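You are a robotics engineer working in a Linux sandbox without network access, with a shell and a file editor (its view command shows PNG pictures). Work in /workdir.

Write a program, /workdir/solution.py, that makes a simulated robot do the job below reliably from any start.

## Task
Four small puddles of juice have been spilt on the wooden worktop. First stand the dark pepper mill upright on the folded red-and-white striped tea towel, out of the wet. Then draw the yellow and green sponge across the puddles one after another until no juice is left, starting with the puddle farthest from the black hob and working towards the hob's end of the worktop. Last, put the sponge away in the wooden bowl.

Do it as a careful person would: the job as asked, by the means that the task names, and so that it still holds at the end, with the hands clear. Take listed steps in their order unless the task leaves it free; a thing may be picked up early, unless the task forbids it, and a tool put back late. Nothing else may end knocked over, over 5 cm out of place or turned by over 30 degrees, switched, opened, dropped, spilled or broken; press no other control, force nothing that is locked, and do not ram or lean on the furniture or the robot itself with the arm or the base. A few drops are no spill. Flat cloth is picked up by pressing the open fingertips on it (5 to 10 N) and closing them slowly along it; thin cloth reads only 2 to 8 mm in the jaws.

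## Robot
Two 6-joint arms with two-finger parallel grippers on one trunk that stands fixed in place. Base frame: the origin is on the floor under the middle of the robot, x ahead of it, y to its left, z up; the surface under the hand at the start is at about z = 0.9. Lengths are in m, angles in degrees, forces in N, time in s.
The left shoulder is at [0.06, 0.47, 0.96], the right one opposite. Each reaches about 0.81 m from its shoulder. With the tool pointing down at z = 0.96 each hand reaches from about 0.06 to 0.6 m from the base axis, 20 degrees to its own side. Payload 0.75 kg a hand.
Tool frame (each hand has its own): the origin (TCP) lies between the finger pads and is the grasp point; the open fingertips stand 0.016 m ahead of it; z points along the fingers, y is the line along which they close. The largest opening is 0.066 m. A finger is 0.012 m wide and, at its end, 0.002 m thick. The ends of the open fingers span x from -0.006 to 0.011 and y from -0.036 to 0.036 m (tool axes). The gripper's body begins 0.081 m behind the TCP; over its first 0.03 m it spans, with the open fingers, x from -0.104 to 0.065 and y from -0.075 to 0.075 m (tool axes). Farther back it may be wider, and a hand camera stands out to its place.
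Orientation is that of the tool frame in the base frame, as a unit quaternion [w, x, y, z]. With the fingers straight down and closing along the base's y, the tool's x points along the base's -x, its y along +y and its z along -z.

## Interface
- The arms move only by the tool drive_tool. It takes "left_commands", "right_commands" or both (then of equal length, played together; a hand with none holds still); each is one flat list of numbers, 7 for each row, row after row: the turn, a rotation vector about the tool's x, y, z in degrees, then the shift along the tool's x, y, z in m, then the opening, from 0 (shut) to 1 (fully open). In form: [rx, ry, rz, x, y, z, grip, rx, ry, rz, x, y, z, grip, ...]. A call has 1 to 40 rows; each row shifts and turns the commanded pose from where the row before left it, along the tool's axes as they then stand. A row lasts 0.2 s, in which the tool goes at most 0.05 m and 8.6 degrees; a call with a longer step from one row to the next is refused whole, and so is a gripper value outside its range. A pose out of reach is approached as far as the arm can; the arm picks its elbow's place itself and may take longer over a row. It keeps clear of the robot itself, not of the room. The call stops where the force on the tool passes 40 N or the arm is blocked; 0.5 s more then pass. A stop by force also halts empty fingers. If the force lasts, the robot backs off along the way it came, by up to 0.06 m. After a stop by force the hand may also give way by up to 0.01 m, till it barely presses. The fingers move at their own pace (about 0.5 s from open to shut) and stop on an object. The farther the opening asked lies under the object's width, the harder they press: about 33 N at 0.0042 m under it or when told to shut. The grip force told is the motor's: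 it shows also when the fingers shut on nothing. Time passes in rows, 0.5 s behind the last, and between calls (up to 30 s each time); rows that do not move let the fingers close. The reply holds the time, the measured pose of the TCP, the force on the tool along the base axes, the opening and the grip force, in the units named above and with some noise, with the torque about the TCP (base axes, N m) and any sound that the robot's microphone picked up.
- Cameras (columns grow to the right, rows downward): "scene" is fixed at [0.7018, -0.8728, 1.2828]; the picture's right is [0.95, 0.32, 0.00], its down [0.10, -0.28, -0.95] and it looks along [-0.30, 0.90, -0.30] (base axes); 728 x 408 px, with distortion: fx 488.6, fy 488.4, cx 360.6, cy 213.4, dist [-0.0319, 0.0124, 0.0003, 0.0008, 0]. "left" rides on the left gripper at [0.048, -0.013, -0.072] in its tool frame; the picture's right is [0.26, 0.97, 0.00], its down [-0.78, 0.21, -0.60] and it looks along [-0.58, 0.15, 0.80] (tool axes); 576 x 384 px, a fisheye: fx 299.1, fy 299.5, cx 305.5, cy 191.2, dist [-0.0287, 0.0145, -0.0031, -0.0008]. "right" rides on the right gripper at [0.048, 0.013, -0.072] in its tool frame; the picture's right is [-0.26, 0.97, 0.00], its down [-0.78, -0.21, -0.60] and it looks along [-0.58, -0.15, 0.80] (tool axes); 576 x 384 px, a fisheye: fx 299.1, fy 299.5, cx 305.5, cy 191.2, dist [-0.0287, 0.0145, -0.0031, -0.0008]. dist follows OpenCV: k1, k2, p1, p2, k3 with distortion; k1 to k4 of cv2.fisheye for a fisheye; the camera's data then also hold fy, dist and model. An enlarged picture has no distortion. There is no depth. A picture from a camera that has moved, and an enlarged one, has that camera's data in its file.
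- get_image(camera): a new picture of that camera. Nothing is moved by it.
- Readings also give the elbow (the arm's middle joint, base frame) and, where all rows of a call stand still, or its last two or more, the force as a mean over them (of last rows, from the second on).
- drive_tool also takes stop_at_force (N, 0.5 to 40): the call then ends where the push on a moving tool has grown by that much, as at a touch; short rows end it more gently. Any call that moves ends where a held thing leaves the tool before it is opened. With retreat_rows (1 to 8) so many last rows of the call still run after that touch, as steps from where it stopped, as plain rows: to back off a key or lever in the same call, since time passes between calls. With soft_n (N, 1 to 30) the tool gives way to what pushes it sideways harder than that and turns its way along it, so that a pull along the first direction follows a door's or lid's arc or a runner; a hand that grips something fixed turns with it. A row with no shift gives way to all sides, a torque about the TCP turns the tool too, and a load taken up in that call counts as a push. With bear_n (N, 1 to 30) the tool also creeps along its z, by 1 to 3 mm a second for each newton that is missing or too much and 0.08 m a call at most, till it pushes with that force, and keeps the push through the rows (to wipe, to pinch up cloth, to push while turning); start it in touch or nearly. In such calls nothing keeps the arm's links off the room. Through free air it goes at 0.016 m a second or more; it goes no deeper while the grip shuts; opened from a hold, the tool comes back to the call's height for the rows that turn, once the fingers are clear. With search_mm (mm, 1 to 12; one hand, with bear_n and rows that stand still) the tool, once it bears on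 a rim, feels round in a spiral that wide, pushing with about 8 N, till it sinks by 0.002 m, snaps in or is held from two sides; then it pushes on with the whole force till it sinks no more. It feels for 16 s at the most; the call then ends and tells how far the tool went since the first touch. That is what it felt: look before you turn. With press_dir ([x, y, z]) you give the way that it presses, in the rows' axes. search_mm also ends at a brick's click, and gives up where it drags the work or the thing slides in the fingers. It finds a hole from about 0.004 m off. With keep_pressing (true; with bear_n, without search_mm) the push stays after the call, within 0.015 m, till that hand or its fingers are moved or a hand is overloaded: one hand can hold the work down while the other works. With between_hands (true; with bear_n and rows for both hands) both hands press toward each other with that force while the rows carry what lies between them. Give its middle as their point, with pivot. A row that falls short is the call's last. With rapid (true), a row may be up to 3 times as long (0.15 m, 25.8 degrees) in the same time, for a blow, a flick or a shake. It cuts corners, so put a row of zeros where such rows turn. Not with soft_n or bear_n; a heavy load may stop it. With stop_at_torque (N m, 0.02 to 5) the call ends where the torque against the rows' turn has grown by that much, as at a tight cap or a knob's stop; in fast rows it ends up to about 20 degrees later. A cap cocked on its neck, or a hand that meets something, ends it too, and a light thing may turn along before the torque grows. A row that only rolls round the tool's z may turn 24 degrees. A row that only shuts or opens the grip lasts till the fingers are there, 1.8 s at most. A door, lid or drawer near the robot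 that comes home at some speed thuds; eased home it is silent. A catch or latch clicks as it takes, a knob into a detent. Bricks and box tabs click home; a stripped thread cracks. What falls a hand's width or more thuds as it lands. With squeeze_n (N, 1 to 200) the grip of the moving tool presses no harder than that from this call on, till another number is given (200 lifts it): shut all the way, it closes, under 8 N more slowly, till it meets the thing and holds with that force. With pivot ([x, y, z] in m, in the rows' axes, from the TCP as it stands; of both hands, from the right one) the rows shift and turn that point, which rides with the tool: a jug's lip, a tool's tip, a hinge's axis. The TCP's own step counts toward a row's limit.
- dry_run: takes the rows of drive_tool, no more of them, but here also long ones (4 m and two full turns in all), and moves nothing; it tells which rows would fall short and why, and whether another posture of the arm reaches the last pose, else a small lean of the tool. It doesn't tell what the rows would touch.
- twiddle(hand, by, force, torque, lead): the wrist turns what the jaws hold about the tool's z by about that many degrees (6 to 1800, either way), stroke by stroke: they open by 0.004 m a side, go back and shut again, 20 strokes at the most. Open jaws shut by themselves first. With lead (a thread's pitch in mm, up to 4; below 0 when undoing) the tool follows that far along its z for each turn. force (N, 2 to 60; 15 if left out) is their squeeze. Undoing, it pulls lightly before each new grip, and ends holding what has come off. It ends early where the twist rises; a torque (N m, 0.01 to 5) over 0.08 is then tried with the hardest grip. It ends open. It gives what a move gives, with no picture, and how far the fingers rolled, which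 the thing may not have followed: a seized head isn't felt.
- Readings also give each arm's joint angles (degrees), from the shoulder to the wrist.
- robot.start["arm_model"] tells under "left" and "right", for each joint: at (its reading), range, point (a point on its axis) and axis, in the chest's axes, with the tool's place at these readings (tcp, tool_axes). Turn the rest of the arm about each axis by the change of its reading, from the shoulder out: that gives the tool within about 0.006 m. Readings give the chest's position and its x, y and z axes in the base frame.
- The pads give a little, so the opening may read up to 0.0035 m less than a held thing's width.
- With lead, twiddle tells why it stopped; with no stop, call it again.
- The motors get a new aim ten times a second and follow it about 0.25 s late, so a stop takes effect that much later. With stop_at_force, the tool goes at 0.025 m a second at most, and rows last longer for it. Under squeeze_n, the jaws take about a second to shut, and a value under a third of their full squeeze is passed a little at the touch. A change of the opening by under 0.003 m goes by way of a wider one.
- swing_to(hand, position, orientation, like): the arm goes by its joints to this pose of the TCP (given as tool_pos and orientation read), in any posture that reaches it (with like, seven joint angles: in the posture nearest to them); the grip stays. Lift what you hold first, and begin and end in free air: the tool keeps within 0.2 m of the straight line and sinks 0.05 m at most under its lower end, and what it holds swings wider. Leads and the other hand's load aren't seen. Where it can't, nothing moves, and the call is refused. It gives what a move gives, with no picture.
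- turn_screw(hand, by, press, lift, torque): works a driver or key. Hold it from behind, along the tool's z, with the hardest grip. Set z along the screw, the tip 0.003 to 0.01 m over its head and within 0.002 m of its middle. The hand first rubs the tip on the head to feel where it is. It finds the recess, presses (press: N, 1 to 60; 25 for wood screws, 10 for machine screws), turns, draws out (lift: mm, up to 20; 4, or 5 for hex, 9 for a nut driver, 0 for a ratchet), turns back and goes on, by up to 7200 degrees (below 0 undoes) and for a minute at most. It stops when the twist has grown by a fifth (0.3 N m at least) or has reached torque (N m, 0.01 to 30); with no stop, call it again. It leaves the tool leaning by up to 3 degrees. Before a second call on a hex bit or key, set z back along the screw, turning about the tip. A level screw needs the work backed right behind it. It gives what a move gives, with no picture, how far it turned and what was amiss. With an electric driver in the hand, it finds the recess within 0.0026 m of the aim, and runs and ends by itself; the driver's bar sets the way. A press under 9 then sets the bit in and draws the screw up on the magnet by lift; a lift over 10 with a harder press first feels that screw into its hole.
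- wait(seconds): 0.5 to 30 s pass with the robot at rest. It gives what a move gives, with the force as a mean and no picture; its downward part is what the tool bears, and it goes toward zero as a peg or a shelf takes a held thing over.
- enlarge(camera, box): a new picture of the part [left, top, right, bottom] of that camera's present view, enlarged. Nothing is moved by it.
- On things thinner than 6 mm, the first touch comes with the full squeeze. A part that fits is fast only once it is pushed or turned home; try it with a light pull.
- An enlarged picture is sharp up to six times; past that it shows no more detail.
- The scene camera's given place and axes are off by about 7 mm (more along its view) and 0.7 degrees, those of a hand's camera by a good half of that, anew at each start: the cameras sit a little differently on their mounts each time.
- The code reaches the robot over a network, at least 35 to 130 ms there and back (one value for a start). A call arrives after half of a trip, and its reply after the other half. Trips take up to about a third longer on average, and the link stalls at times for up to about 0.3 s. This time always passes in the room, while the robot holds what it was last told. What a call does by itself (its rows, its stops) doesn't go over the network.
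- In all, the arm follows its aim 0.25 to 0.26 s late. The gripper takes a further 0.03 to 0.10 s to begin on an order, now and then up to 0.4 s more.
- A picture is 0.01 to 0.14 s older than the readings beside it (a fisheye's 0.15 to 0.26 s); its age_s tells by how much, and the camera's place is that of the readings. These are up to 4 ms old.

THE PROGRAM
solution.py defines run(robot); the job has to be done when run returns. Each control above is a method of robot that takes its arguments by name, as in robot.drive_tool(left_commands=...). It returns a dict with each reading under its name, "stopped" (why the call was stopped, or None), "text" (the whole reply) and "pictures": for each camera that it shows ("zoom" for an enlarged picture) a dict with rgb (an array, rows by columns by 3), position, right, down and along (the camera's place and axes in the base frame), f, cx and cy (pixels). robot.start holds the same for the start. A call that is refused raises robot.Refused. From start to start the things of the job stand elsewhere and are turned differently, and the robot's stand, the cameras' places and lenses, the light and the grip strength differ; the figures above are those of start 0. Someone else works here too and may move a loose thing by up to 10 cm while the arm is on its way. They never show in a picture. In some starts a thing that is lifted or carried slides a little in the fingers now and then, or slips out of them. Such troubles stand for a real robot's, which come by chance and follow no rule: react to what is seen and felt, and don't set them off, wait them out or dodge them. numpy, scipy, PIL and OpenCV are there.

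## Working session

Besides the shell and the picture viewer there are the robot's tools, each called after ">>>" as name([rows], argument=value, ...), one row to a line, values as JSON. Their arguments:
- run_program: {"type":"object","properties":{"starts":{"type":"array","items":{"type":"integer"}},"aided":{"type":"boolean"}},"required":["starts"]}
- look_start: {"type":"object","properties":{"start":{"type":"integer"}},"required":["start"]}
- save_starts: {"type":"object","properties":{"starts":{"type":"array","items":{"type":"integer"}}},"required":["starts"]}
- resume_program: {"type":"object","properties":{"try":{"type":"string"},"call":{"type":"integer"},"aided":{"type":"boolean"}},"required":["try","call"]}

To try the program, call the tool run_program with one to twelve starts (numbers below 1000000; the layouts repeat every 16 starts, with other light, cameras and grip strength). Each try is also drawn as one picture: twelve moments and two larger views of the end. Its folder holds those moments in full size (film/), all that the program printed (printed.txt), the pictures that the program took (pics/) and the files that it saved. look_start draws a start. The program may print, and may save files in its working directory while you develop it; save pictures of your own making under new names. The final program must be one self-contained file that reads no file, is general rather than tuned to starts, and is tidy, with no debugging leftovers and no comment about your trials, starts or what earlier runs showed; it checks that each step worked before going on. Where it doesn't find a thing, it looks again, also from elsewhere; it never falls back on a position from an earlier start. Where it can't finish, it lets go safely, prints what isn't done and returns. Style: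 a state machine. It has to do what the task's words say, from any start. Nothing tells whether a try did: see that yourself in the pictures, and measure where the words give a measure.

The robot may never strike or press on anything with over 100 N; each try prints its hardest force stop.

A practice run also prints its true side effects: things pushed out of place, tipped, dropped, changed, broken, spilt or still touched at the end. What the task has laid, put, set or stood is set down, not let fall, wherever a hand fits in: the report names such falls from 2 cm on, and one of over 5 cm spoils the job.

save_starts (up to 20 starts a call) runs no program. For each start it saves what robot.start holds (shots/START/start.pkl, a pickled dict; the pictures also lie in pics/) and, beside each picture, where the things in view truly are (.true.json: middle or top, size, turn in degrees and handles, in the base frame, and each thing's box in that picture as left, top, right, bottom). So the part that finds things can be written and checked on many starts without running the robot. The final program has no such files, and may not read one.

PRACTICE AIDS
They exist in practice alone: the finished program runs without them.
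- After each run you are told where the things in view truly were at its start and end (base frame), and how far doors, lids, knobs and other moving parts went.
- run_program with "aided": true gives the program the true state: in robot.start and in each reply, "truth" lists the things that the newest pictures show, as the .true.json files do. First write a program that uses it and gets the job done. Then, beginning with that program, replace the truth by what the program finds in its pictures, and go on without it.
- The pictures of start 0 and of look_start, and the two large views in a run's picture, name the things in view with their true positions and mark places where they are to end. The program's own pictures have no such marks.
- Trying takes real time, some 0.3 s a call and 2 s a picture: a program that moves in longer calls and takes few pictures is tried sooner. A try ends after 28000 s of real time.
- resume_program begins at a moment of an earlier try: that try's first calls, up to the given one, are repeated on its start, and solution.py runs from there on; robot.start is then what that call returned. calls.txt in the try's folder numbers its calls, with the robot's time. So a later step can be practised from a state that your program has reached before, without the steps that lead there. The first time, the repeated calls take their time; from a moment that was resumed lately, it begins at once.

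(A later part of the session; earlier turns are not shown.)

```bash
cd /workdir; cat src/50_* src/55_*
```

```text
# ---------------------------------------------------------------- finding things

def ramp(value, low, high):
    return np.clip((value - low) / (high - low), 0, 1)


def darkness(view):
    red, green, _ = view.tones
    return ramp(np.maximum(red, green - 0.2), -0.5, -1.9)


def greenness(view):
    red, green, _ = view.tones
    return ramp(green - red, 0.3, 0.75)


def green_or_yellow(view):
    red, green, blue = view.tones
    return (green > red) & (2 * green - red - blue > 0.3) & ~view.blind


def brownness(view):
    red, green, blue = view.tones
    return ramp(red - blue, 0.12, 0.45) * ramp(green - red, 0.15, 0.0) * ramp(red, -1.0, -0.6)


def stripes(view):
    """Red, and what lies between it."""
    red, green, blue = view.tones
    redness = ramp(red - green, 0.3, 0.65) * ramp(red, -1.3, -0.9) * ramp(blue - green, -0.15, 0.1)
    return cv2.morphologyEx(redness * ~view.blind, cv2.MORPH_CLOSE, disc(13))


def stack(*layers):
    """Corners of a convex body made of level rounded rectangles: (length, width, corner radius, height)."""
    arc = np.radians(np.arange(0, 360, 10) + 5)
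    rim = np.stack([np.cos(arc), np.sin(arc)], -1)
    return np.concatenate([np.c_[np.sign(rim) * [a / 2 - r, b / 2 - r] + r * rim, np.full(len(arc), z)]
                           for a, b, r, z in layers])


def round_stack(*layers):
    return stack(*[(2 * r, 2 * r, r, z) for r, z in layers])


class Shape(NamedTuple):
    """A kind of thing: the room it takes, and the corners and colour of the part that is looked for."""
    name: str
    size: tuple         # length, width, corner radius, height
    corners: np.ndarray
    colour: Callable
    shaded: float = 0.0     # below this height its outline is lost in its shadow

    @property
    def height(self):
        return self.size[3]

    @property
    def round(self):
        return self.size[0] == 2 * self.size[2]


class Sighting(NamedTuple):
    shape: Shape
    p: np.ndarray       # the middle of its foot
    yaw: float          # the heading of its long axis
    quality: float = 0.0

    @property
    def pose(self):
        return Pose(self.p, turn(np.radians(self.yaw) * UP))

    def beside(self, points):
        """How far points lie outside its footprint."""
        length, width, radius, _ = self.shape.size
        over = np.abs(self.pose.local(points)[..., :2]) - [length / 2 - radius, width / 2 - radius]
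        return np.linalg.norm(np.maximum(over, 0), axis=-1) + np.minimum(over.max(-1), 0) - radius

    def clearance(self, points):
        return np.maximum(self.beside(points), points[..., 2] - self.p[2] - self.shape.height)


MILL = Shape("pepper mill", (0.06, 0.06, 0.03, 0.13),
             round_stack((0.0294, 0.0813), (0.0294, 0.127), (0.0275, 0.129)), darkness)
TOWEL = Shape("tea towel", (0.155, 0.155, 0.005, 0.017),
              stack((0.146, 0.146, 0.005, 0.006), (0.144, 0.144, 0.005, 0.014)), stripes)
SPONGE = Shape("sponge", (0.09, 0.06, 0.008, 0.032),
               stack((0.089, 0.059, 0.008, 0.026), (0.089, 0.059, 0.008, 0.032)), greenness)
BOWL = Shape("bowl", (0.15, 0.15, 0.075, 0.062),
             round_stack((0.035, 0.0), (0.055, 0.015), (0.068, 0.038), (0.073, 0.061)), brownness, 0.05)


def outline(corners, eye, count=72):
    """Points evenly along a convex body's outline as seen from eye, and the outward normals there."""
    along = unit(corners.mean(0) - eye)
    right = unit(np.cross(along, UP + [1e-3, 0, 0]))
    seen = (corners - eye) @ np.array([right, np.cross(along, right), along]).T
    flat = seen[:, :2] / np.maximum(seen[:, 2:], 1e-3)
    hull = cv2.convexHull(flat.astype(np.float32), returnPoints=False).ravel()
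    hull = np.append(hull, hull[0])
    length = np.append(0, np.cumsum(np.linalg.norm(np.diff(flat[hull], axis=0), axis=1)))
    marks = (np.arange(count) + 0.5) * length[-1] / count
    edge = np.searchsorted(length, marks) - 1
    a, b = corners[hull[edge]], corners[hull[edge + 1]]
    points = a + (b - a) * ((marks - length[edge]) / (length[edge + 1] - length[edge]))[:, None]
    normals = unit(np.cross(b - a, points - eye))
    return points, normals * np.sign(((points - corners.mean(0)) * normals).sum(1))[:, None]


def edges_near(view, image, points, normals, reach):
    """How far out along each normal the image drops, whether it does so, and whether that can be seen."""
    offsets = np.linspace(-1.5 * reach, 1.5 * reach, 31)
    line = points[:, None] + offsets[:, None] * normals[:, None]
    profile = view.sample(image, line)
    drop = profile[:, :-4] - profile[:, 4:]
    peak = np.argmax(drop * (1 - 0.3 * (offsets[2:-2] / reach) ** 2), 1)[:, None]
    weight = np.maximum(drop, 0) ** 2 * (np.abs(np.arange(27) - peak) <= 4) + 1e-12
    found = profile[:, :12].max(1) - profile[:, -12:].min(1) > 0.25
    seen = view.sees(line)[:, 4:-4].all(1)
    return (weight @ offsets[2:-2]) / weight.sum(1), found & seen & (drop.max(1) > 0.08), seen


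def fit_outline(guess, views, images):
    """Slide and turn a thing on its level till its outline lies on the pictures' edges."""
    shape = guess.shape
    for reach in np.geomspace(0.18 * shape.size[1] + 0.004, 0.004, 5).tolist() + [0.004]:
        rows, fill, total = [], [], 0
        for view, image in zip(views, images):
            corners = guess.pose.place(shape.corners)
            pixel = np.linalg.norm(corners.mean(0) - view.pose.p) / view.focal[0]
            points, normals = outline(corners, view.pose.p)
            shift, found, seen = edges_near(view, image, points, normals, max(reach, 3 * pixel))
            seen &= points[:, 2] - guess.p[2] > shape.shaded
            swing = (np.cross(UP, points - guess.p) * normals).sum(1) * (not shape.round)
            rows.append(np.c_[normals[:, :2], swing, shift][found & seen] / (0.0006 + pixel))
            fill += list(view.sample(image, (0.7 * points + 0.3 * corners.mean(0))[None])[0, seen])
            total += seen.sum()
        rows = np.concatenate(rows)
        if len(rows) < 15:
            return guess._replace(quality=0.0)
        step = np.zeros(3)
        for softness in (400 * reach, 200 * reach, 150 * reach):
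            weight = 1 / (1 + ((rows[:, 3] - rows[:, :3] @ step) / softness) ** 2)
            normal = rows[:, :3].T * weight @ rows[:, :3] + np.diag([100.0, 100.0, 0.3]) ** 2
            step = np.linalg.solve(normal, rows[:, :3].T * weight @ rows[:, 3])
        matched = (np.abs(rows[:, 3] - rows[:, :3] @ step) < 1.5).sum()
        guess = Sighting(shape, guess.p + [step[0], step[1], 0], guess.yaw + np.degrees(step[2]),
                         float(matched / max(total, 40) * np.mean(fill)))
    return guess


def find(shape, views, centre=WORK_CENTRE, reach=WORK_REACH, base=TOP):
    """The best place for a thing of this shape on the level base, or None. Right at centre a faint match will do."""
    images = [shape.colour(view) for view in views]
    grid = plane(centre, reach, 0.006, base)
    middle = shape.corners.mean(0)
    radius = np.abs(shape.corners[:, 1]).max()
    core = [middle + 0.6 * radius * level(angle) for angle in range(0, 360, 60)]
    ring = [middle + 1.9 * radius * level(angle) for angle in range(0, 360, 45)]
    score, seen = np.zeros(grid.shape[:2]), np.zeros(grid.shape[:2])
    for view, image in zip(views, images):
        layers = np.dstack([image * ~view.blind, ~view.blind])
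        inside, outside = (np.mean([view.sample(layers, grid + p) for p in part], 0) for part in (core, ring))
        score += inside[..., 0] - 0.6 * outside[..., 0] * inside[..., 1]
        seen += inside[..., 1]
    score /= seen + 0.4
    peaks = (score >= cv2.dilate(score, disc(4))) & (score > 0.15)
    places = [at_height(centre, base), *grid[peaks][np.argsort(-score[peaks])][:5]]
    fits = [fit_outline(Sighting(shape, place, yaw), views, images)
            for place in places for yaw in ((0,) if shape.round else range(0, 180, 36))]
    best = max(fits, key=lambda fit: fit.quality)
    fits += [fit_outline(best._replace(p=best.p + 0.008 * level(angle)), views, images) for angle in range(0, 360, 90)]
    best = max(fits, key=lambda fit: fit.quality)
    dbg("find", shape.name, len(views), best.p.round(4), round(best.yaw), round(best.quality, 2))
    return best if best.quality >= (0.22 if span(best.p, centre) < 0.01 else 0.35) else None


def sponge_stayed(views, near):
    """Whether the sponge's green top lies in the same place near this point in two pictures."""
    overlaps = []
    for depth in (0.0, 0.006, 0.012):
        grid = plane(near, 0.07, 0.002, near[2] - depth)
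        seen = views[0].sees(grid) & views[1].sees(grid)
        first, second = (seen & (view.sample(greenness(view), grid) > 0.5) for view in views)
        overlaps.append(((first & second).sum() + 1) / ((first | second).sum() + 1))
    dbg("overlap", max(overlaps), np.round(overlaps, 2))
    return max(overlaps) > 0.86


def standing_out(view, weights, least, grid, step):
    """Where on a level grid this mix of the tones exceeds that of the wood around, and where wood is seen."""
    red, green, blue = view.tones
    plain = ~view.blind & (red > -0.45) & (np.abs(green - red) < 0.3) & (blue - red < 0.35)
    tint, seen = cv2.split(view.sample(np.dstack([np.dstack(view.tones) @ weights, shrunk(plain, 2)]), grid))
    seen = seen > 0.99
    if not seen.any():
        return seen, seen
    tint = np.where(seen, tint - np.median(tint[seen]), 0)
    around = cv2.medianBlur(np.clip(128 + 200 * tint, 0, 255).astype(np.uint8), 2 * int(0.045 / step) + 1)
    return binary_fill_holes(seen & (tint - (around - 128.0) / 200 > least)), seen


def find_puddles(views, things):
    """The points of each puddle, the plainest first. Views agree on it, and dry wood lies all round it."""
    step = 0.002
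    grid = plane(WORK_CENTRE, WORK_REACH, step, TOP)
    yellower = (-0.8, 1.8, -1.0), 0.085
    wet, plain, seen = np.sum([(*standing_out(view, *yellower, grid, step), view.sees(grid)) for view in views], 0)
    agreed = binary_fill_holes(shrunk(grown((wet >= 2) & (wet >= 0.25 * plain), 2), 2))
    found = []
    for part in blobs(grown(shrunk(agreed, 3), 5) & agreed, 0.0005 / step ** 2):
        ring = grown(part, 9) & ~grown(part, 3)
        dry = (plain - wet)[ring].sum() / seen[ring].sum()
        puddle = grid[part]
        if dry > 0.7 and np.ptp(puddle, axis=0).max() < 0.085 and all(
                thing.beside(puddle.mean(0)) > 0.02 for thing in things):
            found.append((dry * plain[part].sum() / seen[part].sum(), puddle))
    dbg("puddles", [(round(s, 2), p.mean(0)[:2].round(3).tolist(), len(p) * 4) for s, p in found])
    return [puddle for _, puddle in sorted(found, key=lambda entry: -entry[0])]


def juice_left(view, puddle):
    """The points about a puddle that are still wet, not merely damp; None if not all of it is in view."""
    step = 0.001
    grid = plane(puddle.mean(0), 0.08, step, TOP)
    distance = KDTree(puddle).query(grid)[0]
    duller = (-1.0, 0.3, -0.13), 0.07
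    wet, seen = standing_out(view, *duller, grid, step)
    if seen[distance < 0.003].mean() < 0.95:
        return None
    return np.concatenate([grid[:0, 0]] + [grid[part] for part in blobs(wet & (distance < 0.012), 8)])


def find_hob(views):
    """The middle of the largest black patch between the worktop's two ends, or None."""
    grid = plane((0.9, 0.0), (0.6, 1.3), 0.01, TOP + 0.01)

    def layers(view):
        red, green, blue = view.tones
        wood = (red > -0.45) & (np.abs(green - red) < 0.15) & (np.abs(blue - red) < 0.3)
        return cv2.split(view.sample(np.dstack([red < -0.7, wood, np.ones_like(wood)]) * ~view.blind[..., None], grid))

    dark, wood, seen = np.sum([layers(view) for view in views], 0)
    front = grid[:, 0, 0] < WORK_CENTRE[0] + 0.2
    wooden = (wood > 0.5 * seen)[front].mean(0, keepdims=True) > 0.45
    between_ends = np.any(blobs(shrunk(grown(wooden, 8), 10), 1)[:1], 0)
    black = blobs(shrunk((dark > 0.6 * seen) & (seen > 0.9) & between_ends, 4), 40)
    dbg("black", [(grid[part].mean(0)[:2].round(2).tolist(), int(part.sum())) for part in black])
    return grid[black[0]].mean(0) if black else None
# ---------------------------------------------------------------- choosing poses

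MILL_GRIP_HEIGHT = 0.063    # on the jar, under the head that turns
SPONGE_GRIP_HEIGHT = 0.028
SPONGE_SQUEEZE = 9          # N, which does not wring it out
PRESSING_HEIGHT = 0.044     # the fingertips dent the sponge's top
SHOVING_GAP = 0.042


def cheapest(options):
    return min(options, key=lambda option: option[0])


def bearing(arm, point):
    return heading_of(point - arm.chain.shoulder)


def vantage(arm, target, swing=0.0, distance=0.3, farthest=0.42):
    """A high pose on the arm's own side from which its camera sees the target between the fingers."""
    out = np.clip(span(target, arm.chain.shoulder) - distance, 0.24, farthest)
    point = at_height(arm.chain.shoulder + out * level(bearing(arm, target) + swing), TOP + 0.25)
    point[0] = max(point[0], 0.22)
    tilt = np.degrees(np.arctan2(span(point, target) + 0.07, 0.3)) - 26
    return arm.eased(Pose.aimed(point, heading_of(target - point), np.clip(tilt, 0, 35)))


def plan_mill_grip(arm, mill, things):
    def option(swing, tilt):
        heading = bearing(arm, mill.p) + swing
        pose = Pose.aimed(mill.p + MILL_GRIP_HEIGHT * UP - 0.001 * level(heading), heading, tilt)
        return max(arm.risk(pose, things), 0.6) + abs(swing) / 200 + tilt / 100, pose

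    return cheapest(option(swing, tilt) for swing in range(-20, 21, 10) for tilt in (42, 48, 54))[1]


def plan_mill_place(arm, towel, things):
    def option(swing):
        point = towel.p + (TOWEL.height + MILL_GRIP_HEIGHT) * UP
        pose = Pose.aimed(point, bearing(arm, towel.p) + swing, arm.hold.inverse().tilt)
        return max(arm.risk(pose, things), 0.6) + abs(swing) / 200, pose

    return cheapest(option(swing) for swing in range(-60, 61, 10))[1]


def sponge_grips(arm, sponge, wiping_reach):
    """Cost and pose of each way to hold the sponge across its width, given how far it has to be put out."""
    radial = bearing(arm, sponge.p)
    along = radial + wrapped(sponge.yaw - radial, 180)
    for tilt, offset in product((38, 46, 54), (0.008, 0.015, 0.022)):
        pose = Pose.aimed(sponge.p + SPONGE_GRIP_HEIGHT * UP - offset * level(along), along, tilt)
        outmost = at_height(arm.chain.shoulder + (wiping_reach - offset - 0.032) * level(0), pose.p[2])
        wiping = (arm.chain.stretch(Pose.aimed(outmost, 0, tilt)) - 0.53) / 0.058
        yield max(wiping, 0.3) + tilt / 100 + 8 * offset, pose


def plan_sponge_grip(arm, sponge, things, wiping_reach):
    """The risk of the best grip, and its pose."""
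    def option(cost, pose):
        risk = arm.risk(pose, things)
        return cost + max(risk, 0.5), risk, pose

    return cheapest(option(*grip) for grip in sponge_grips(arm, sponge, wiping_reach))[1:]


def plan_straddle(arm, grip, things):
    """The way down to a grip on the sponge, which is all but as wide as the open jaws.

    The hand rolls so that one fingertip gets down beside the sponge first. That one nudges
    the sponge along, which leaves all the play to the other.
    """
    def option(side):
        tip, across = Pose(np.array([0.011, -side * OPENING / 2, 0.016]), np.eye(3)), side * grip.R[:, 1]
        way = [Pose(at_height((grip @ tip).p + nudge * across, TOP + SPONGE.height + height),
                    turn(np.radians(side * roll) * level(grip.heading)) @ grip.R) @ tip.inverse()
               for nudge, height, roll in ((-0.004, 0.01, 13), (-0.004, -0.0055, 13),
                                           (0.002, -0.0065, 13), (0.0035, -0.007, 0))]
        return (max(0.8 - 0.1 * side, *(arm.risk(pose, things) for pose in way)),
                way + [grip.shifted(0.0022 * across)])

    return cheapest(option(side) for side in (1, -1))[1]


def plan_shove(arms, wiper, sponge, things, juice, wiping_reach):
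    """How to drag and twist the sponge by its top to where the wiper can grip it: arm, first and last pose."""
    def room(point):
        return np.array([thing.beside(point) for thing in things] + [span(point, spot) - 0.03 for spot in juice])

    goals, least = [], np.minimum(0.065, room(sponge.p) - 0.002)
    for shift in plane((0, 0), 0.09, 0.03, 0.0).reshape(-1, 3):
        if all(np.all(room(sponge.p + share * shift) > least) for share in np.linspace(0.25, 1, 4)):
            for swing in (-20, 0, 20):
                twist = wrapped(bearing(wiper, sponge.p + shift) + swing - sponge.yaw, 180)
                for part in (twist, twist / 2):
                    goal = sponge._replace(p=sponge.p + shift, yaw=sponge.yaw + part)
                    risk = wiper.risk(cheapest(sponge_grips(wiper, goal, wiping_reach))[1], things)
                    if np.linalg.norm(shift) > 0.01 or abs(part) > 10:
                        goals.append((max(risk, 0.5) + 3 * np.linalg.norm(shift) + abs(part) / 500, goal))
    options = []
    for arm, swing, tilt, offset in product(arms, range(-40, 41, 10), (50, 57, 64), (0.008, 0.018)):
        heading = bearing(arm, sponge.p) + swing
        first = Pose.aimed(sponge.p + PRESSING_HEIGHT * UP - offset * level(heading), heading, tilt)
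        first_risk = arm.risk(first, things)
        if first_risk < 1:
            hold = sponge.pose.inverse() @ first
            edge = sponge.beside(first.place([(0.008, y * SHOVING_GAP, 0.016) for y in (-0.5, 0.5)])).max()
            own = 70 * max(edge + 0.016, 0) + 5 * offset + tilt / 500 + 0.3 * (arm is not wiper)
            for cost, goal in sorted(goals, key=lambda entry: entry[0])[:40]:
                last = goal.pose @ hold
                risk = max(first_risk, *(arm.risk(first.toward(last, share), things) for share in (0.5, 1)))
                if risk < 1:
                    options.append((cost + own + 0.6 * max(risk, 0.5), arm, first, last))
    if not options:
        raise Setback("the sponge is out of reach")
    return cheapest(options)[1:]


def plan_stroke(arm, juice, later, things):
    """The ends of a sideways stroke that covers this juice and spares the later puddles."""
    middle = at_height(juice.mean(0), TOP)
    later = np.concatenate([juice[:0], *later])
    tool = arm.hold.inverse()

    def end(foot, heading, side):
        """The farthest place to one side that the sponge may go to."""
        for run in (0.055, 0.04, 0.025, 0.01, -0.005):
            sponge = Sighting(SPONGE, foot + side * run * level(heading + 90), heading)
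            pose = sponge.pose @ tool
            risk = arm.risk(pose, things)
            spared = sponge.beside(later).min(initial=1.0) > 0.004
            if spared and risk < max(1.0, arm.strain(pose) + 1e-6) and risk < 1.15:
                break
        return run, risk + 0.5 * (not spared), pose

    def option(swing, back):
        heading = bearing(arm, middle) + swing
        foot = middle - back * level(heading)
        margin = SPONGE.size[0] / 2 - np.abs((juice - foot) @ level(heading)).max()
        (run_a, risk_a, a), (run_b, risk_b, b) = end(foot, heading, 1), end(foot, heading, -1)
        cost = (max(risk_a, risk_b, 0.5) + 40 * max(0.016 - margin, 0) - 4 * (run_a + run_b)
                + 20 * max(0.06 - run_a - run_b, 0) + abs(heading - arm.pose.heading) / 300)
        return (cost, a, b) if run_a >= run_b else (cost, b, a)

    return cheapest(option(swing, back) for swing in range(-50, 51, 10) for back in (0, 0.006, 0.012, 0.018))[1:]


def plan_withdrawal(arm, puddle, things):
    """Where to hold the sponge so that the other hand has a clear view of a puddle."""
    tool = arm.hold.inverse()

    def option(direction, swing):
        foot = puddle.mean(0) + 0.14 * level(direction) + 0.03 * UP
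        pose = Sighting(SPONGE, foot, bearing(arm, foot) + swing).pose @ tool
        return (max(arm.risk(pose, things), 0.6) + abs(direction + 120) / 200
                + abs(pose.heading - arm.pose.heading) / 100), pose

    return cheapest(option(direction, swing) for direction in range(-135, 46, 15) for swing in range(-40, 41, 10))[1]


def plan_release(arm, bowl):
    """The pose that has the sponge just above its bed in the bowl and the open hand clear of the wall."""
    wall = np.linspace((0.055, 0.015), (0.073, 0.06), 12)
    held_tilt = arm.hold.inverse().tilt

    def option(swing, steeper, higher):
        pose = Pose.aimed(bowl.p, bearing(arm, bowl.p) + swing, held_tilt - steeper)
        middle = (pose @ arm.hold).place(SPONGE.height / 2 * UP)
        pose = pose.shifted(bowl.p + (0.046 + higher) * UP - middle)
        hand = pose.place(arm.HAND) - bowl.p
        room = KDTree(wall).query(np.c_[np.hypot(hand[:, 0], hand[:, 1]), hand[:, 2]])[0].min()
        return max(arm.strain(pose), 0.6, (0.022 - room) / 0.011) + 25 * higher + steeper / 60 + abs(swing) / 300, pose

    return cheapest(option(swing, steeper, higher) for swing in range(-40, 41, 20)
                    for steeper in (0, 6, 12, 18, 24) for higher in (0, 0.003, 0.006, 0.009))[1]
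```

```bash
cd /workdir; cat src/60_*
```

```text
# ---------------------------------------------------------------- the job

class Job:
    """The state machine. Each state does one step, checks it and returns the next state."""

    SURVEY = [((0.26, 0.52, 1.17), 0, 8), ((0.30, 0.37, 1.16), 0, 3), ((0.38, 0.22, 1.13), -15, 12),
              ((0.38, 0.05, 1.08), -25, 24), ((0.33, -0.03, 1.08), -70, 35)]    # for the left hand
    PUDDLES = 4
    STROKES = 5         # over one puddle
    PATIENCE = 24       # visits to one state

    def __init__(self, robot):
        self.robot = robot
        self.arms = self.left, self.right = Arm(robot, "left"), Arm(robot, "right")
        self.worktop = Worktop()
        self.scene_fix = None       # from the scene camera's given pose to its true one
        self.things = {}            # the last sighting of each, by name
        self.puddles = None         # those still to wipe, in their order
        self.remnant = None         # what a stroke has left of the first
        self.strokes = 0            # over it so far
        self.shoves = 0             # since the sponge was last gripped
        self.juice_stayed = False
        self.plan = None
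        self.mill_done = self.sponge_done = False
        self.visits = Counter()

    def run(self):
        state = self.choose
        while state:
            self.visits[state] += 1
            if self.visits[state] > self.PATIENCE and state != self.choose:
                state = self.give_up
            dbg("==", state.__name__)
            try:
                state = state()
            except (Setback, self.robot.Refused) as setback:
                print(f"{state.__name__}: {setback}")
                state = None if state == self.give_up else self.recover
        self.report()

    def report(self):
        undone = [text for done, text in ((self.mill_done, "the pepper mill is not on the towel"),
                                          (self.puddles == [] and not self.juice_stayed, "not all juice is wiped up"),
                                          (self.sponge_done, "the sponge is not in the bowl")) if not done]
        print("Not done: " + "; ".join(undone) + "." if undone else "Done.")

    # -- seeing

    def thing(self, shape):
        return self.things[shape.name]

    def obstacles(self, *but):
        skipped = [shape.name for shape in (*but, self.left.held, self.right.held) if shape]
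        return [thing for name, thing in self.things.items() if name not in skipped]

    def level_at(self, point):
        return TOP + TOWEL.height * (self.thing(TOWEL).beside(point) < 0)

    def without_arms(self, view, arms):
        for arm in arms:
            points, radii = arm.body(arm.pose)
            view.hide(points, radii + 0.014)
        return view

    def hand_view(self, arm):
        return self.without_arms(arm.look(self.worktop), [other for other in self.arms if other is not arm])

    def scene_view(self):
        view = View(self.robot.get_image(camera="scene")["pictures"]["scene"])
        view.pose = self.scene_fix @ view.given
        return self.without_arms(view, self.arms)

    def close_up(self, camera, view, point, radius):
        zoom = View(self.robot.enlarge(camera=camera, box=view.box(point, radius))["pictures"]["zoom"])
        zoom.pose = view.pose @ view.given.inverse() @ zoom.given
        return zoom

    def in_plain_view(self, view, points):
        rays = np.linspace(points[::5], view.pose.p, 60)
        held = [arm.carried() for arm in self.arms if arm.held]
        return all(thing.clearance(rays).min() > 0.003 for thing in self.obstacles() + held)

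    def sight(self, shape, views, reach=0.16):
        """Find a thing near where it was last seen. Returns how far off it is, or None."""
        last = self.thing(shape)
        found = find(shape, views, last.p, reach, last.p[2])
        if found and shape is not TOWEL and self.level_at(found.p) != found.p[2]:
            found = find(shape, views, found.p, 0.06, self.level_at(found.p))
        if not found or np.any(np.abs(found.p[:2] - WORK_CENTRE) > WORK_REACH):
            return None
        twist = wrapped(found.yaw - last.yaw, 180)
        self.things[shape.name] = found._replace(yaw=last.yaw + twist)
        return span(found.p, last.p) + abs(twist) / 1000 * (shape is SPONGE)

    def look_for(self, shape, *arms):
        """Find a thing afresh with these hands and the scene camera, if need be from other sides."""
        views = []
        for swing, reach in ((0, 0.16), (20, 0.25), (-20, 0.5)):
            for arm in arms:
                self.travel(arm, vantage(arm, self.thing(shape).p, swing * arm.side))
                views.append(self.hand_view(arm))
            shift = self.sight(shape, views + [self.scene_view()], reach)
            if shift is not None:
                return shift
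        raise Setback(f"the {shape.name} is not to be seen")

    def seen_in_place(self, arm, shape, tolerance):
        """Look from where the hand is. Returns whether the thing still is where the plan has it."""
        shift = self.sight(shape, [self.hand_view(arm)])
        if shift is None or shift > tolerance:
            self.back_off(arm)
        if shift is None:
            self.look_for(shape, arm)
        return shift is not None and shift <= tolerance

    # -- moving

    def travel(self, arm, pose, speed=0.16):
        if max(np.divide(arm.true(arm.aim).apart(pose), (0.002, 1))) > 1:
            arm.move(*arm.route(pose, self.obstacles()), speed=speed, pause=2)

    def survey_pose(self, arm, index, shift=0.0):
        (x, y, z), heading, tilt = self.SURVEY[index]
        return Pose.aimed((x + shift, arm.side * y, z + shift), arm.side * heading, tilt)

    def park(self, arm):
        self.travel(arm, self.survey_pose(arm, 0), 0.2)

    def back_off(self, arm):
        """Draw the empty hand out along its fingers from what is between or under them."""
        pose = arm.true(arm.aim)
        if pose.p[2] < TOP + 0.13:
            arm.move(pose.shifted(-0.075 * pose.R[:, 2]), speed=0.06)

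    def leave_sponge(self):
        """Open the jaws, rise just clear and sway. The sponge has to stay put; else they go back and work it loose."""
        arm = self.right
        rest = arm.true(arm.aim)

        def swayed(side):
            arm.move(rest.shifted(0.032 * UP + 0.01 * side * rest.R[:, 1]), speed=0.04, pause=3)
            return arm.snap()

        arm.let_go()
        for twist in (6, -6, 10, -10, 14, -14):
            arm.move(rest.drawn_back(0, 0.028), speed=0.04)
            views = [swayed(1)]
            for side in (-1, 1):
                views.append(swayed(side))
                if sponge_stayed(views[-2:], rest.p):
                    return
            arm.move(rest.drawn_back(0, 0.028), rest, Pose.aimed(rest.p, rest.heading + twist, rest.tilt), rest,
                     speed=0.04)
        arm.take(self.thing(SPONGE), SPONGE_SQUEEZE, 0.01)
        raise Setback("the sponge sticks in the open fingers")

    def lay_sponge_back(self):
        """Lay the sponge down where it was taken from."""
        arm = self.right
        self.travel(arm, self.plan.drawn_back(0.005, 0.025), 0.1)
        arm.move(self.plan.drawn_back(0, 0.005), speed=0.04)
        self.things[SPONGE.name] = arm.carried()._replace(p=at_height(arm.carried().p, TOP))
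        self.leave_sponge()
        self.back_off(arm)

    def wiping_reach(self):
        return max([span(puddle.mean(0), self.right.chain.shoulder) + 0.025 for puddle in self.puddles], default=0.6)

    # -- states

    def choose(self):
        if self.puddles is None:
            return self.survey
        if not self.mill_done:
            return self.carry_mill if self.left.held else self.approach_mill
        if self.sponge_done:
            return self.inspect
        if not self.right.held:
            return self.approach_sponge
        return self.wipe if self.puddles else self.stow_sponge

    def survey(self):
        """Look over the worktop with both hands, calibrate them on its grain and find everything."""
        shift = (0.0, -0.03, 0.02)[(self.visits[self.survey] - 1) % 3]
        for arm in self.arms:
            self.park(arm)
        scene, views = View(self.robot.get_image(camera="scene")["pictures"]["scene"]), {}
        for arm in self.arms:
            views[arm] = []
            for index in range(len(self.SURVEY)):
                arm.move(self.survey_pose(arm, index, shift), pause=2)
                views[arm].append(arm.snap())
            self.park(arm)
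        self.worktop = Worktop()
        if not calibrate(self.arms, self.worktop, views, [scene]):
            raise Setback("the pictures of the worktop do not fit together")
        self.scene_fix = scene.pose @ scene.given.inverse()
        views = views[self.left] + views[self.right]
        for shape in (MILL, TOWEL, SPONGE, BOWL):
            found = find(shape, views + [scene])
            if not found:
                raise Setback(f"the {shape.name} is not to be seen")
            self.things[shape.name] = found
        puddles, hob = find_puddles(views, self.obstacles())[:self.PUDDLES], find_hob(views)
        if len(puddles) < self.PUDDLES or hob is None:
            raise Setback("the puddles or the hob are not to be seen")
        self.puddles = sorted(puddles, key=lambda puddle: -span(puddle.mean(0), hob))
        return self.choose

    def approach_mill(self):
        self.park(self.right)
        self.plan = plan_mill_grip(self.left, self.thing(MILL), self.obstacles(MILL))
        self.travel(self.left, self.left.eased(self.plan.drawn_back(0.125, 0.085)))
        return self.grip_mill if self.seen_in_place(self.left, MILL, 0.015) else self.approach_mill

    def grip_mill(self):
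        arm = self.left

        def grip():
            return Pose(at_height(self.thing(MILL).p, self.plan.p[2]), self.plan.R)

        arm.move(grip().drawn_back(0.062, 0.025), speed=0.08, pause=2)
        if not self.seen_in_place(arm, MILL, 0.009 + 0.001 * self.visits[self.grip_mill]):
            return self.approach_mill
        arm.move(grip().drawn_back(0.042, 0.012), speed=0.05)
        arm.settle(grip().drawn_back(0.042, 0.012))
        arm.move(grip(), speed=0.04, pause=1)
        dbg("at", (arm.pose.p - grip().p) * 1000)
        if not arm.take(self.thing(MILL), 200, 0.15) or arm.gap < 0.05:
            arm.let_go()
            raise Setback("the grip missed the pepper mill")
        dbg(peek(self, arm, "pepper mill"))
        return self.carry_mill

    def carry_mill(self):
        arm = self.left
        carrying = TOP + MILL_GRIP_HEIGHT + TOWEL.height + 0.024
        arm.move(Pose(at_height(arm.pose.p, carrying), arm.true(arm.aim).R), speed=0.05)
        dbg(peek(self, arm, "pepper mill"))
        for _ in range(4):
            self.plan = plan_mill_place(arm, self.thing(TOWEL), self.obstacles(TOWEL))
            arm.move(Pose(at_height(self.plan.p, carrying), self.plan.R), speed=0.07)
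            dbg(peek(self, arm, "pepper mill"))
            if self.look_for(TOWEL, self.right) < 0.025:
                return self.place_mill
        raise Setback("the towel is not seen in one place")

    def place_mill(self):
        arm = self.left
        if not arm.set_down(self.plan):
            raise Setback("the pepper mill did not touch down")
        dbg(peek(self, arm, "pepper mill"))
        self.things[MILL.name] = Sighting(MILL, at_height(arm.pose.p, TOP + TOWEL.height), 0.0)
        arm.let_go()
        arm.move(arm.true(arm.aim).drawn_back(0.05, 0.025), speed=0.05)
        arm.move(arm.eased(Pose.aimed(arm.pose.drawn_back(0.02, 0.1).p, arm.pose.heading, 25)), pause=2)
        return self.check_mill

    def check_mill(self):
        views = [self.hand_view(self.left), self.hand_view(self.right), self.scene_view()]
        self.sight(TOWEL, views)
        if self.sight(MILL, views) is None:
            self.look_for(MILL, *self.arms)
        self.mill_done = self.thing(TOWEL).beside(self.thing(MILL).p) < -0.04
        return self.choose

    def approach_sponge(self):
        """Plan a grip, or a shove if the sponge lies badly for one, and look at it from near by."""
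        sponge, things = self.thing(SPONGE), self.obstacles(SPONGE)
        risk, first = plan_sponge_grip(self.right, sponge, things, self.wiping_reach())
        arm, last = self.right, None
        if risk > min(0.9 + 0.08 * self.shoves, 1.15):
            juice = [puddle.mean(0) for puddle in self.puddles]
            arm, first, last = plan_shove(self.arms, self.right, sponge, things, juice, self.wiping_reach())
        dbg("plan", risk, arm.name, first.p, first.heading, first.tilt, last and (last.p.round(3), last.heading))
        self.plan = arm, sponge.pose.inverse() @ first, last
        self.park(self.left if arm is self.right else self.right)
        self.travel(arm, arm.eased(Pose.aimed(at_height(first.drawn_back(0.08, 0).p, TOP + 0.135),
                                              first.heading, min(first.tilt, 38))))
        if not self.seen_in_place(arm, SPONGE, 0.012):
            return self.approach_sponge
        return self.shove_sponge if last else self.grip_sponge

    def shove_sponge(self):
        arm, hold, last = self.plan
        arm.move((self.thing(SPONGE).pose @ hold).drawn_back(0.045, 0.04), speed=0.08, pause=2)
        if not self.seen_in_place(arm, SPONGE, 0.012):
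            return self.approach_sponge
        first = self.thing(SPONGE).pose @ hold
        deeper = -0.0015 * min(self.shoves, 2) * UP
        self.shoves += 1
        arm.set_grip(SHOVING_GAP)
        arm.move(first.drawn_back(0, 0.018), first.shifted(deeper), last.shifted(deeper), last.drawn_back(0, 0.02),
                 speed=0.05)
        foot = last @ hold.inverse()
        self.things[SPONGE.name] = Sighting(SPONGE, at_height(foot.p, TOP), heading_of(foot.R[:, 0]))
        arm.let_go()
        arm.move(arm.eased(Pose.aimed(last.drawn_back(0.08, 0.09).p, last.heading, 38)), pause=2)
        if self.sight(SPONGE, [self.hand_view(arm)]) is None:
            self.look_for(SPONGE, arm)
        return self.approach_sponge

    def grip_sponge(self):
        arm, hold, _ = self.plan
        arm.move((self.thing(SPONGE).pose @ hold).drawn_back(0.045, 0.05), speed=0.08, pause=2)
        if not self.seen_in_place(arm, SPONGE, 0.01):
            return self.approach_sponge
        way = plan_straddle(arm, self.thing(SPONGE).pose @ hold, self.obstacles(SPONGE))
        grip = self.plan = way[-1]
        lags = []
        for pose in way:
            arm.move(pose, speed=0.03)
            lags.append(arm.pose.p[2] - pose.p[2])
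        dbg("at", (lags[-1] - lags[1]) * 1000)
        if lags[-1] > lags[1] + min(0.0022 + 0.0002 * self.visits[self.grip_sponge], 0.004):
            self.leave_sponge()
            raise Setback("a finger caught on the sponge's edge")
        if not arm.take(self.thing(SPONGE)._replace(p=(grip @ hold.inverse()).p), SPONGE_SQUEEZE, 0.01):
            raise Setback("the grip missed the sponge")
        gap = arm.gap
        arm.move(grip.drawn_back(0.005, 0.02), speed=0.04)
        dbg(peek(self, arm, "sponge"))
        self.shoves = 0
        return self.choose if arm.gap > gap - 0.008 else self.regrip_sponge

    def wipe(self):
        """Draw the sponge to and fro across the first puddle, then take it out of the way."""
        arm = self.right
        juice = self.puddles[0] if self.remnant is None else self.remnant
        start, end = plan_stroke(arm, juice, self.puddles[1:], self.obstacles())
        press = -(0.007 if self.strokes % 2 else 0.004) * UP
        self.travel(arm, start.drawn_back(0.005, 0.022), 0.1)
        arm.move(start.shifted(press), end.shifted(press), speed=0.05)
        dbg("pressed", (arm.pose.p - end.p) * 1000, peek(self, arm, "sponge"))
        arm.move(start.shifted(press), start.drawn_back(0.005, 0.025), speed=0.05)
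        self.strokes += 1
        self.travel(arm, plan_withdrawal(arm, self.puddles[0], self.obstacles()), 0.1)
        return self.check_puddle

    def check_puddle(self):
        puddle, remains = self.puddles[0], []
        middle = puddle.mean(0)
        for swing in (-8, 10, -20):
            self.travel(self.left, vantage(self.left, middle, swing, 0.23, 0.55))
            views = {"left": self.hand_view(self.left), "scene": self.scene_view()}
            remains = [juice_left(self.close_up(name, view, middle, 0.09), puddle)
                       for name, view in views.items() if self.in_plain_view(view, puddle)]
            dbg("left", [None if part is None else len(part) for part in remains])
            remains = [part for part in remains if part is not None]
            if remains:
                break
        self.remnant = max(remains, key=len, default=puddle)
        dry = len(self.remnant) <= 15 * (self.strokes - 1)
        if not dry and self.strokes < self.STROKES:
            return self.wipe if self.strokes % 2 else self.regrip_sponge
        self.juice_stayed |= not dry
        self.puddles, self.remnant, self.strokes = self.puddles[1:], None, 0
        return self.choose

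    def regrip_sponge(self):
        self.lay_sponge_back()
        return self.approach_sponge

    def stow_sponge(self):
        arm = self.right
        self.look_for(BOWL, self.left)
        for _ in range(4):
            release = plan_release(arm, self.thing(BOWL))
            above = Pose(at_height(release.p, TOP + BOWL.height + 0.062), release.R)
            self.travel(arm, above.drawn_back(0.1, 0), 0.1)
            if self.look_for(BOWL, self.left) < 0.012:
                break
        else:
            raise Setback("the bowl is not seen in one place")
        release = plan_release(arm, self.thing(BOWL))
        dbg("release", release.p, release.heading, release.tilt)
        arm.move(Pose(at_height(release.p, above.p[2]), release.R), speed=0.08)
        arm.move(release, speed=0.04, pause=1)
        dbg(peek(self, arm, "sponge"))
        self.things[SPONGE.name] = arm.carried()
        self.leave_sponge()
        arm.move(release.drawn_back(0.02, 0.07), speed=0.06)
        return self.check_sponge

    def check_sponge(self):
        """With the right hand away, the left one has to see the sponge's colours within the bowl."""
        self.park(self.right)
        self.look_for(BOWL, self.left)
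        view, bowl = self.hand_view(self.left), self.thing(BOWL)
        grid = plane(bowl.p, 0.07, 0.002, TOP + 0.055)
        inside = (view.sample(green_or_yellow(view), grid) > 0.5) & (bowl.beside(grid) < -0.005)
        dbg("green", inside.sum() * 4)
        self.sponge_done = inside.sum() * 0.002 ** 2 > 0.3 * SPONGE.size[0] * SPONGE.size[1]
        if not self.sponge_done:
            self.look_for(SPONGE, *self.arms)
        return self.choose

    def inspect(self):
        """See that the pepper mill still stands on the towel."""
        self.travel(self.left, vantage(self.left, self.thing(MILL).p, -20))
        self.check_mill()
        return self.finish if self.mill_done else self.choose

    def finish(self):
        for arm in self.arms:
            self.park(arm)

    def recover(self):
        """Free the hands that hold nothing, and find out where a lost thing has got to."""
        for arm in self.arms:
            if not (arm.held and arm.gripping):
                lost = arm.held
                if lost:
                    foot = (arm.pose @ arm.hold).p
                    self.things[lost.name] = self.thing(lost)._replace(p=at_height(foot, TOP))
                arm.let_go()
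                self.back_off(arm)
                if lost:
                    self.look_for(lost, arm)
        return self.choose

    def give_up(self):
        """Put down what is held and take the hands away."""
        with suppress(Setback):
            if self.right.held:
                self.lay_sponge_back()
        with suppress(Setback):
            if self.left.held:
                foot = self.left.carried().p
                self.left.set_down(self.left.pose.shifted((self.level_at(foot) - foot[2]) * UP))
        for arm in self.arms:
            with suppress(Setback):
                arm.let_go()
                self.back_off(arm)
                self.park(arm)


def run(robot):
    Job(robot).run()
```

View /workdir/runs/019_start120/film.png

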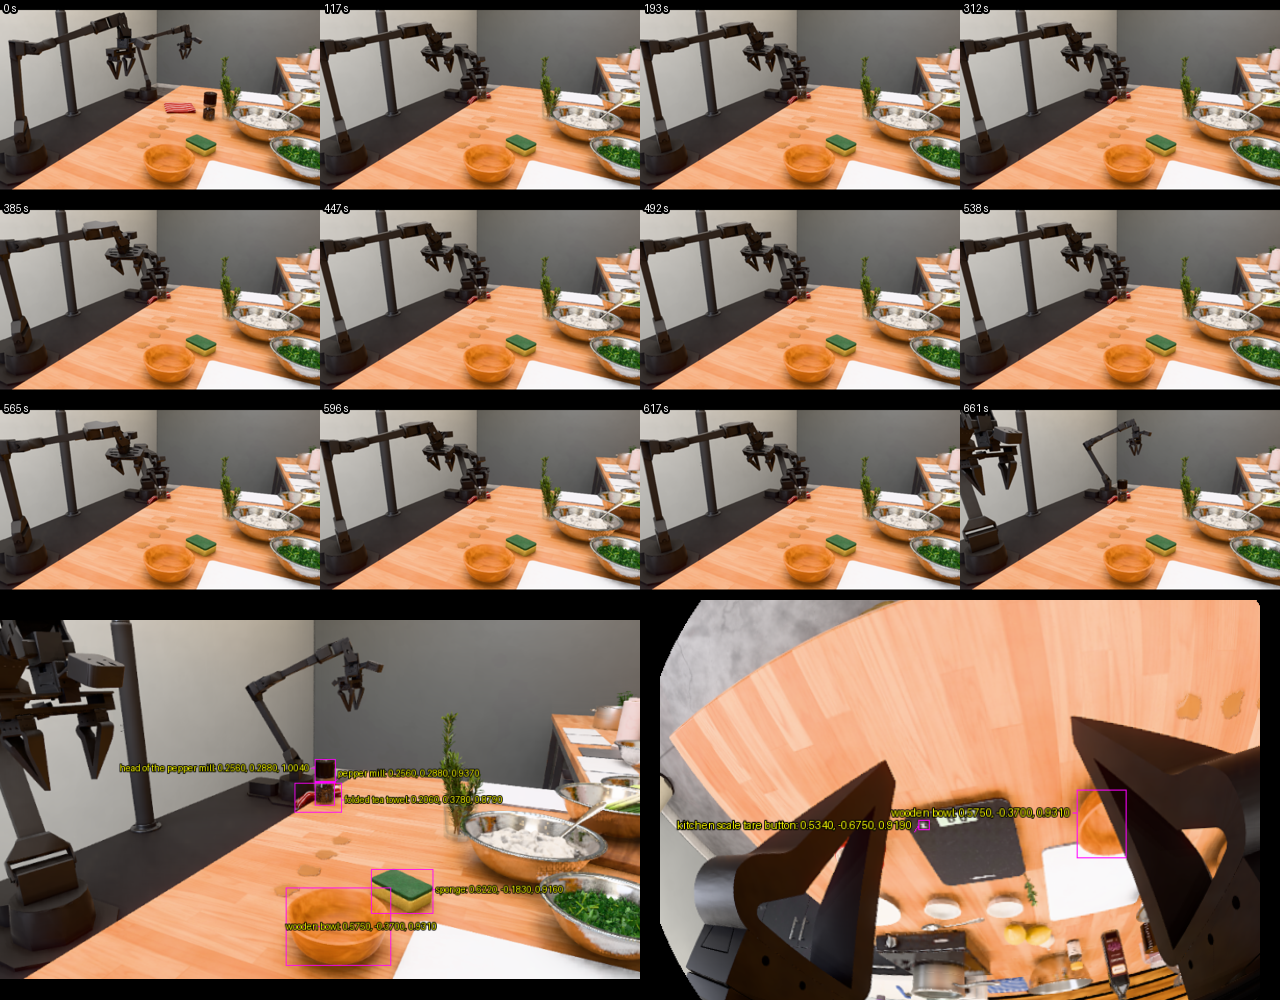

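```bash
cd /workdir; head -40 runs/019_start120/notes.txt | cut -c1-200; cat w/calls.py | head -40; python3 w/calls.py 019_start120 26 48; cat w/pick.py; ls runs/019_start120/pics | head -40
```

```text
[2] == choose
[2] == survey
[27] find pepper mill 11 [0.5838 0.1192 0.9   ] 0 0.76
[27] find tea towel 11 [0.3993 0.1984 0.9   ] 119 0.62
[27] find sponge 11 [ 0.6191 -0.1863  0.9   ] -26 0.92
[27] find bowl 11 [ 0.5667 -0.3723  0.9   ] 0 0.83
[27] puddles [(np.float64(0.99), [0.421, -0.158], 1912), (np.float64(1.0), [0.42, -0.07], 1704), (np.float64(0.99), [0.421, 0.02], 1680), (np.float64(0.97), [0.418, -0.249], 1564)]
[27] black [([1.24, -0.88], 415), ([0.63, -0.62], 70)]
[27] == choose
[27] == approach_mill
[30] find pepper mill 1 [0.5834 0.1192 0.9   ] 0 0.66
[30] == grip_mill
[32] find pepper mill 1 [0.5828 0.1196 0.9   ] 0 0.94
[34] at [-0.6138 -1.2408 -1.2673]
[36] took 0.0565 33.8
[36] 
[36] == carry_mill
[37] 
[38] 
[41] find tea towel 2 [0.32   0.2499 0.9   ] 132 0.57
[42] 
[45] find tea towel 2 [0.2447 0.3053 0.9   ] 43 0.42
[46] 
[49] find tea towel 2 [0.1502 0.3281 0.9   ] 66 0.08
[52] find tea towel 3 [0.146  0.3249 0.9   ] 71 0.1
[55] find tea towel 4 [0.1503 0.3305 0.9   ] 67 0.12
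[55] == recover
[55] == choose
[55] == carry_mill
[56] 
[57] 
[60] find tea towel 2 [0.1548 0.3354 0.9   ] 153 0.09
[63] find tea towel 3 [0.1506 0.3284 0.9   ] 155 0.11
[66] find tea towel 4 [0.1512 0.3324 0.9   ] 156 0.14
[66] == recover
[66] == choose
[66] == carry_mill
[67] 
[68] 
[71] find tea towel 2 [0.1508 0.3299 0.9   ] 66 0.09
import pickle,sys,numpy as np
run,a,b=sys.argv[1],int(sys.argv[2]),int(sys.argv[3])
D=pickle.load(open(f'/workdir/runs/{run}/log.pkl','rb'))
for i,(name,k,r) in enumerate(D['log']):
    if a<=i+1<=b and 't' in r:
        h='left' if 'left_commands' in k or k.get('hand')=='left' else 'right'
        c=k.get(h+'_commands');o={x:y for x,y in k.items() if 'commands' not in x}
        print(i+1,name,h,len(c)//7 if c else '',o,'t',r['t'],r[h+'_tool_pos'],r[h+'_wrist_force'],r[h+'_finger_gap'],r[h+'_grasp_force'],r['stopped'] or '',r['text'][:int(sys.argv[4])] if len(sys.argv)>4 else '')
27 drive_tool right 22 {} t 44.6 [0.2577, -0.5222, 1.1731] [-6.3, 4.0, -13.0] 0.066 0.1  
28 drive_tool right 4 {} t 76.0 [0.2628, -0.5247, 1.172] [-1.9, -0.6, 8.4] 0.066 0.1  
29 drive_tool left 17 {} t 80.8 [0.481, 0.1951, 1.0475] [-8.5, 6.0, -1.1] 0.0662 0.0  
31 drive_tool left 9 {} t 84.5 [0.535, 0.1612, 0.9858] [-10.4, 9.6, 0.4] 0.0662 0.0  
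33 drive_tool left 4 {} t 86.9 [0.5504, 0.1509, 0.9728] [-13.1, 8.3, -0.3] 0.0662 0.1  
34 drive_tool left 8 {} t 89.1 [0.5846, 0.1278, 0.9589] [-17.2, 10.2, -2.3] 0.0662 0.1  
35 drive_tool left 1 {'squeeze_n': 200} t 90.6 [0.5848, 0.1278, 0.959] [-14.8, 9.1, -0.4] 0.0565 32.5  
36 drive_tool left 3 {} t 91.7 [0.5849, 0.1277, 0.959] [-13.0, 9.5, 0.0] 0.0565 33.8  
37 drive_tool left 6 {} t 93.5 [0.5844, 0.1271, 1.0049] [2.7, 0.8, -9.9] 0.0565 33.1  
38 drive_tool left 16 {} t 97.3 [0.4006, 0.2043, 1.0026] [13.5, -9.3, -2.0] 0.0583 33.0  
39 drive_tool right 17 {} t 102.1 [0.2514, -0.0915, 1.147] [-5.9, -12.4, -9.7] 0.066 0.1  
42 drive_tool left 8 {} t 106.9 [0.3203, 0.2549, 1.0023] [11.5, -6.8, -1.5] 0.0583 32.7  
43 drive_tool right 5 {} t 109.5 [0.2207, -0.0712, 1.1424] [-3.6, -12.3, -9.7] 0.066 0.1  
46 drive_tool left 8 {} t 113.8 [0.2428, 0.308, 1.0015] [10.7, -6.4, 1.7] 0.0583 32.7  
47 drive_tool right 5 {} t 116.1 [0.2207, -0.0598, 1.1431] [-6.7, -11.6, -11.7] 0.066 0.1  
# pick.py ncols RUN:call ... -> a.png
from lib import *
import sys,replay
ims=[];C={}
for a in sys.argv[2:]:
    run,c=a.split(':')
    if run not in C: C[run]=pickle.load(open(f'../runs/{run}/log.pkl','rb'))['log']
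    for c in c.split(','):
        i=int(c)-1
        while not C[run][i][2]['pictures']: i+=1
        im=cv2.imdecode(list(C[run][i][2]['pictures'].values())[0]['rgb'],1)
        w=1600//int(sys.argv[1]);im=cv2.resize(im,(w,w*2//3),interpolation=cv2.INTER_AREA);cv2.putText(im,f'{run} {i+1}',(4,16),0,0.55,(0,0,255),2);ims.append(im)
save('a',grid(ims,int(sys.argv[1])))
000_left.json
000_left.png
000_right.json
000_right.png
000_scene.json
000_scene.png
006_scene.json
006_scene.png
008_left.json
008_left.png
010_left.json
010_left.png
013_left.json
013_left.png
015_left.json
015_left.png
018_left.json
018_left.png
022_right.json
022_right.png
024_right.json
024_right.png
027_right.json
027_right.png
029_right.json
029_right.png
032_right.json
032_right.png
038_left.json
038_left.png
041_left.json
041_left.png
051_right.json
051_right.png
052_scene.json
052_scene.png
056_right.json
056_right.png
057_scene.json
057_scene.png
```

```bash
cd /workdir/w; python3 pick.py 2 019_start120:40,41,44,45; cat ../runs/019_start120/calls.txt | sed -n 30,50p | cut -c1-200; grep -n "def peek" -A25 *.py | head -60
```

```text
30 80.9 s get_image
31 84.5 s drive_tool
32 84.5 s get_image
33 86.9 s drive_tool
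34 89.1 s drive_tool
35 90.6 s drive_tool
36 91.7 s drive_tool
37 93.5 s drive_tool
38 97.3 s drive_tool
39 102.1 s drive_tool
40 102.1 s get_image
41 103.5 s get_image
42 106.9 s drive_tool
43 109.5 s drive_tool
44 109.5 s get_image
45 110.5 s get_image
46 113.8 s drive_tool
47 116.1 s drive_tool
48 116.1 s get_image
49 116.9 s get_image
50 120.5 s drive_tool
dev_tail.py:33:def peek(job, arm, name):
dev_tail.py-34-    if not job.robot.start.get("truth"): return ""
dev_tail.py-35-    job.robot.get_image(camera=arm.name)
dev_tail.py-36-    t = (job.robot.truth or {}).get(name)
dev_tail.py-37-    return t and {k: v for k, v in t.items() if k not in ("box", "name", "size")}, arm.pose.p.round(4), arm.gap, arm.squeeze
```

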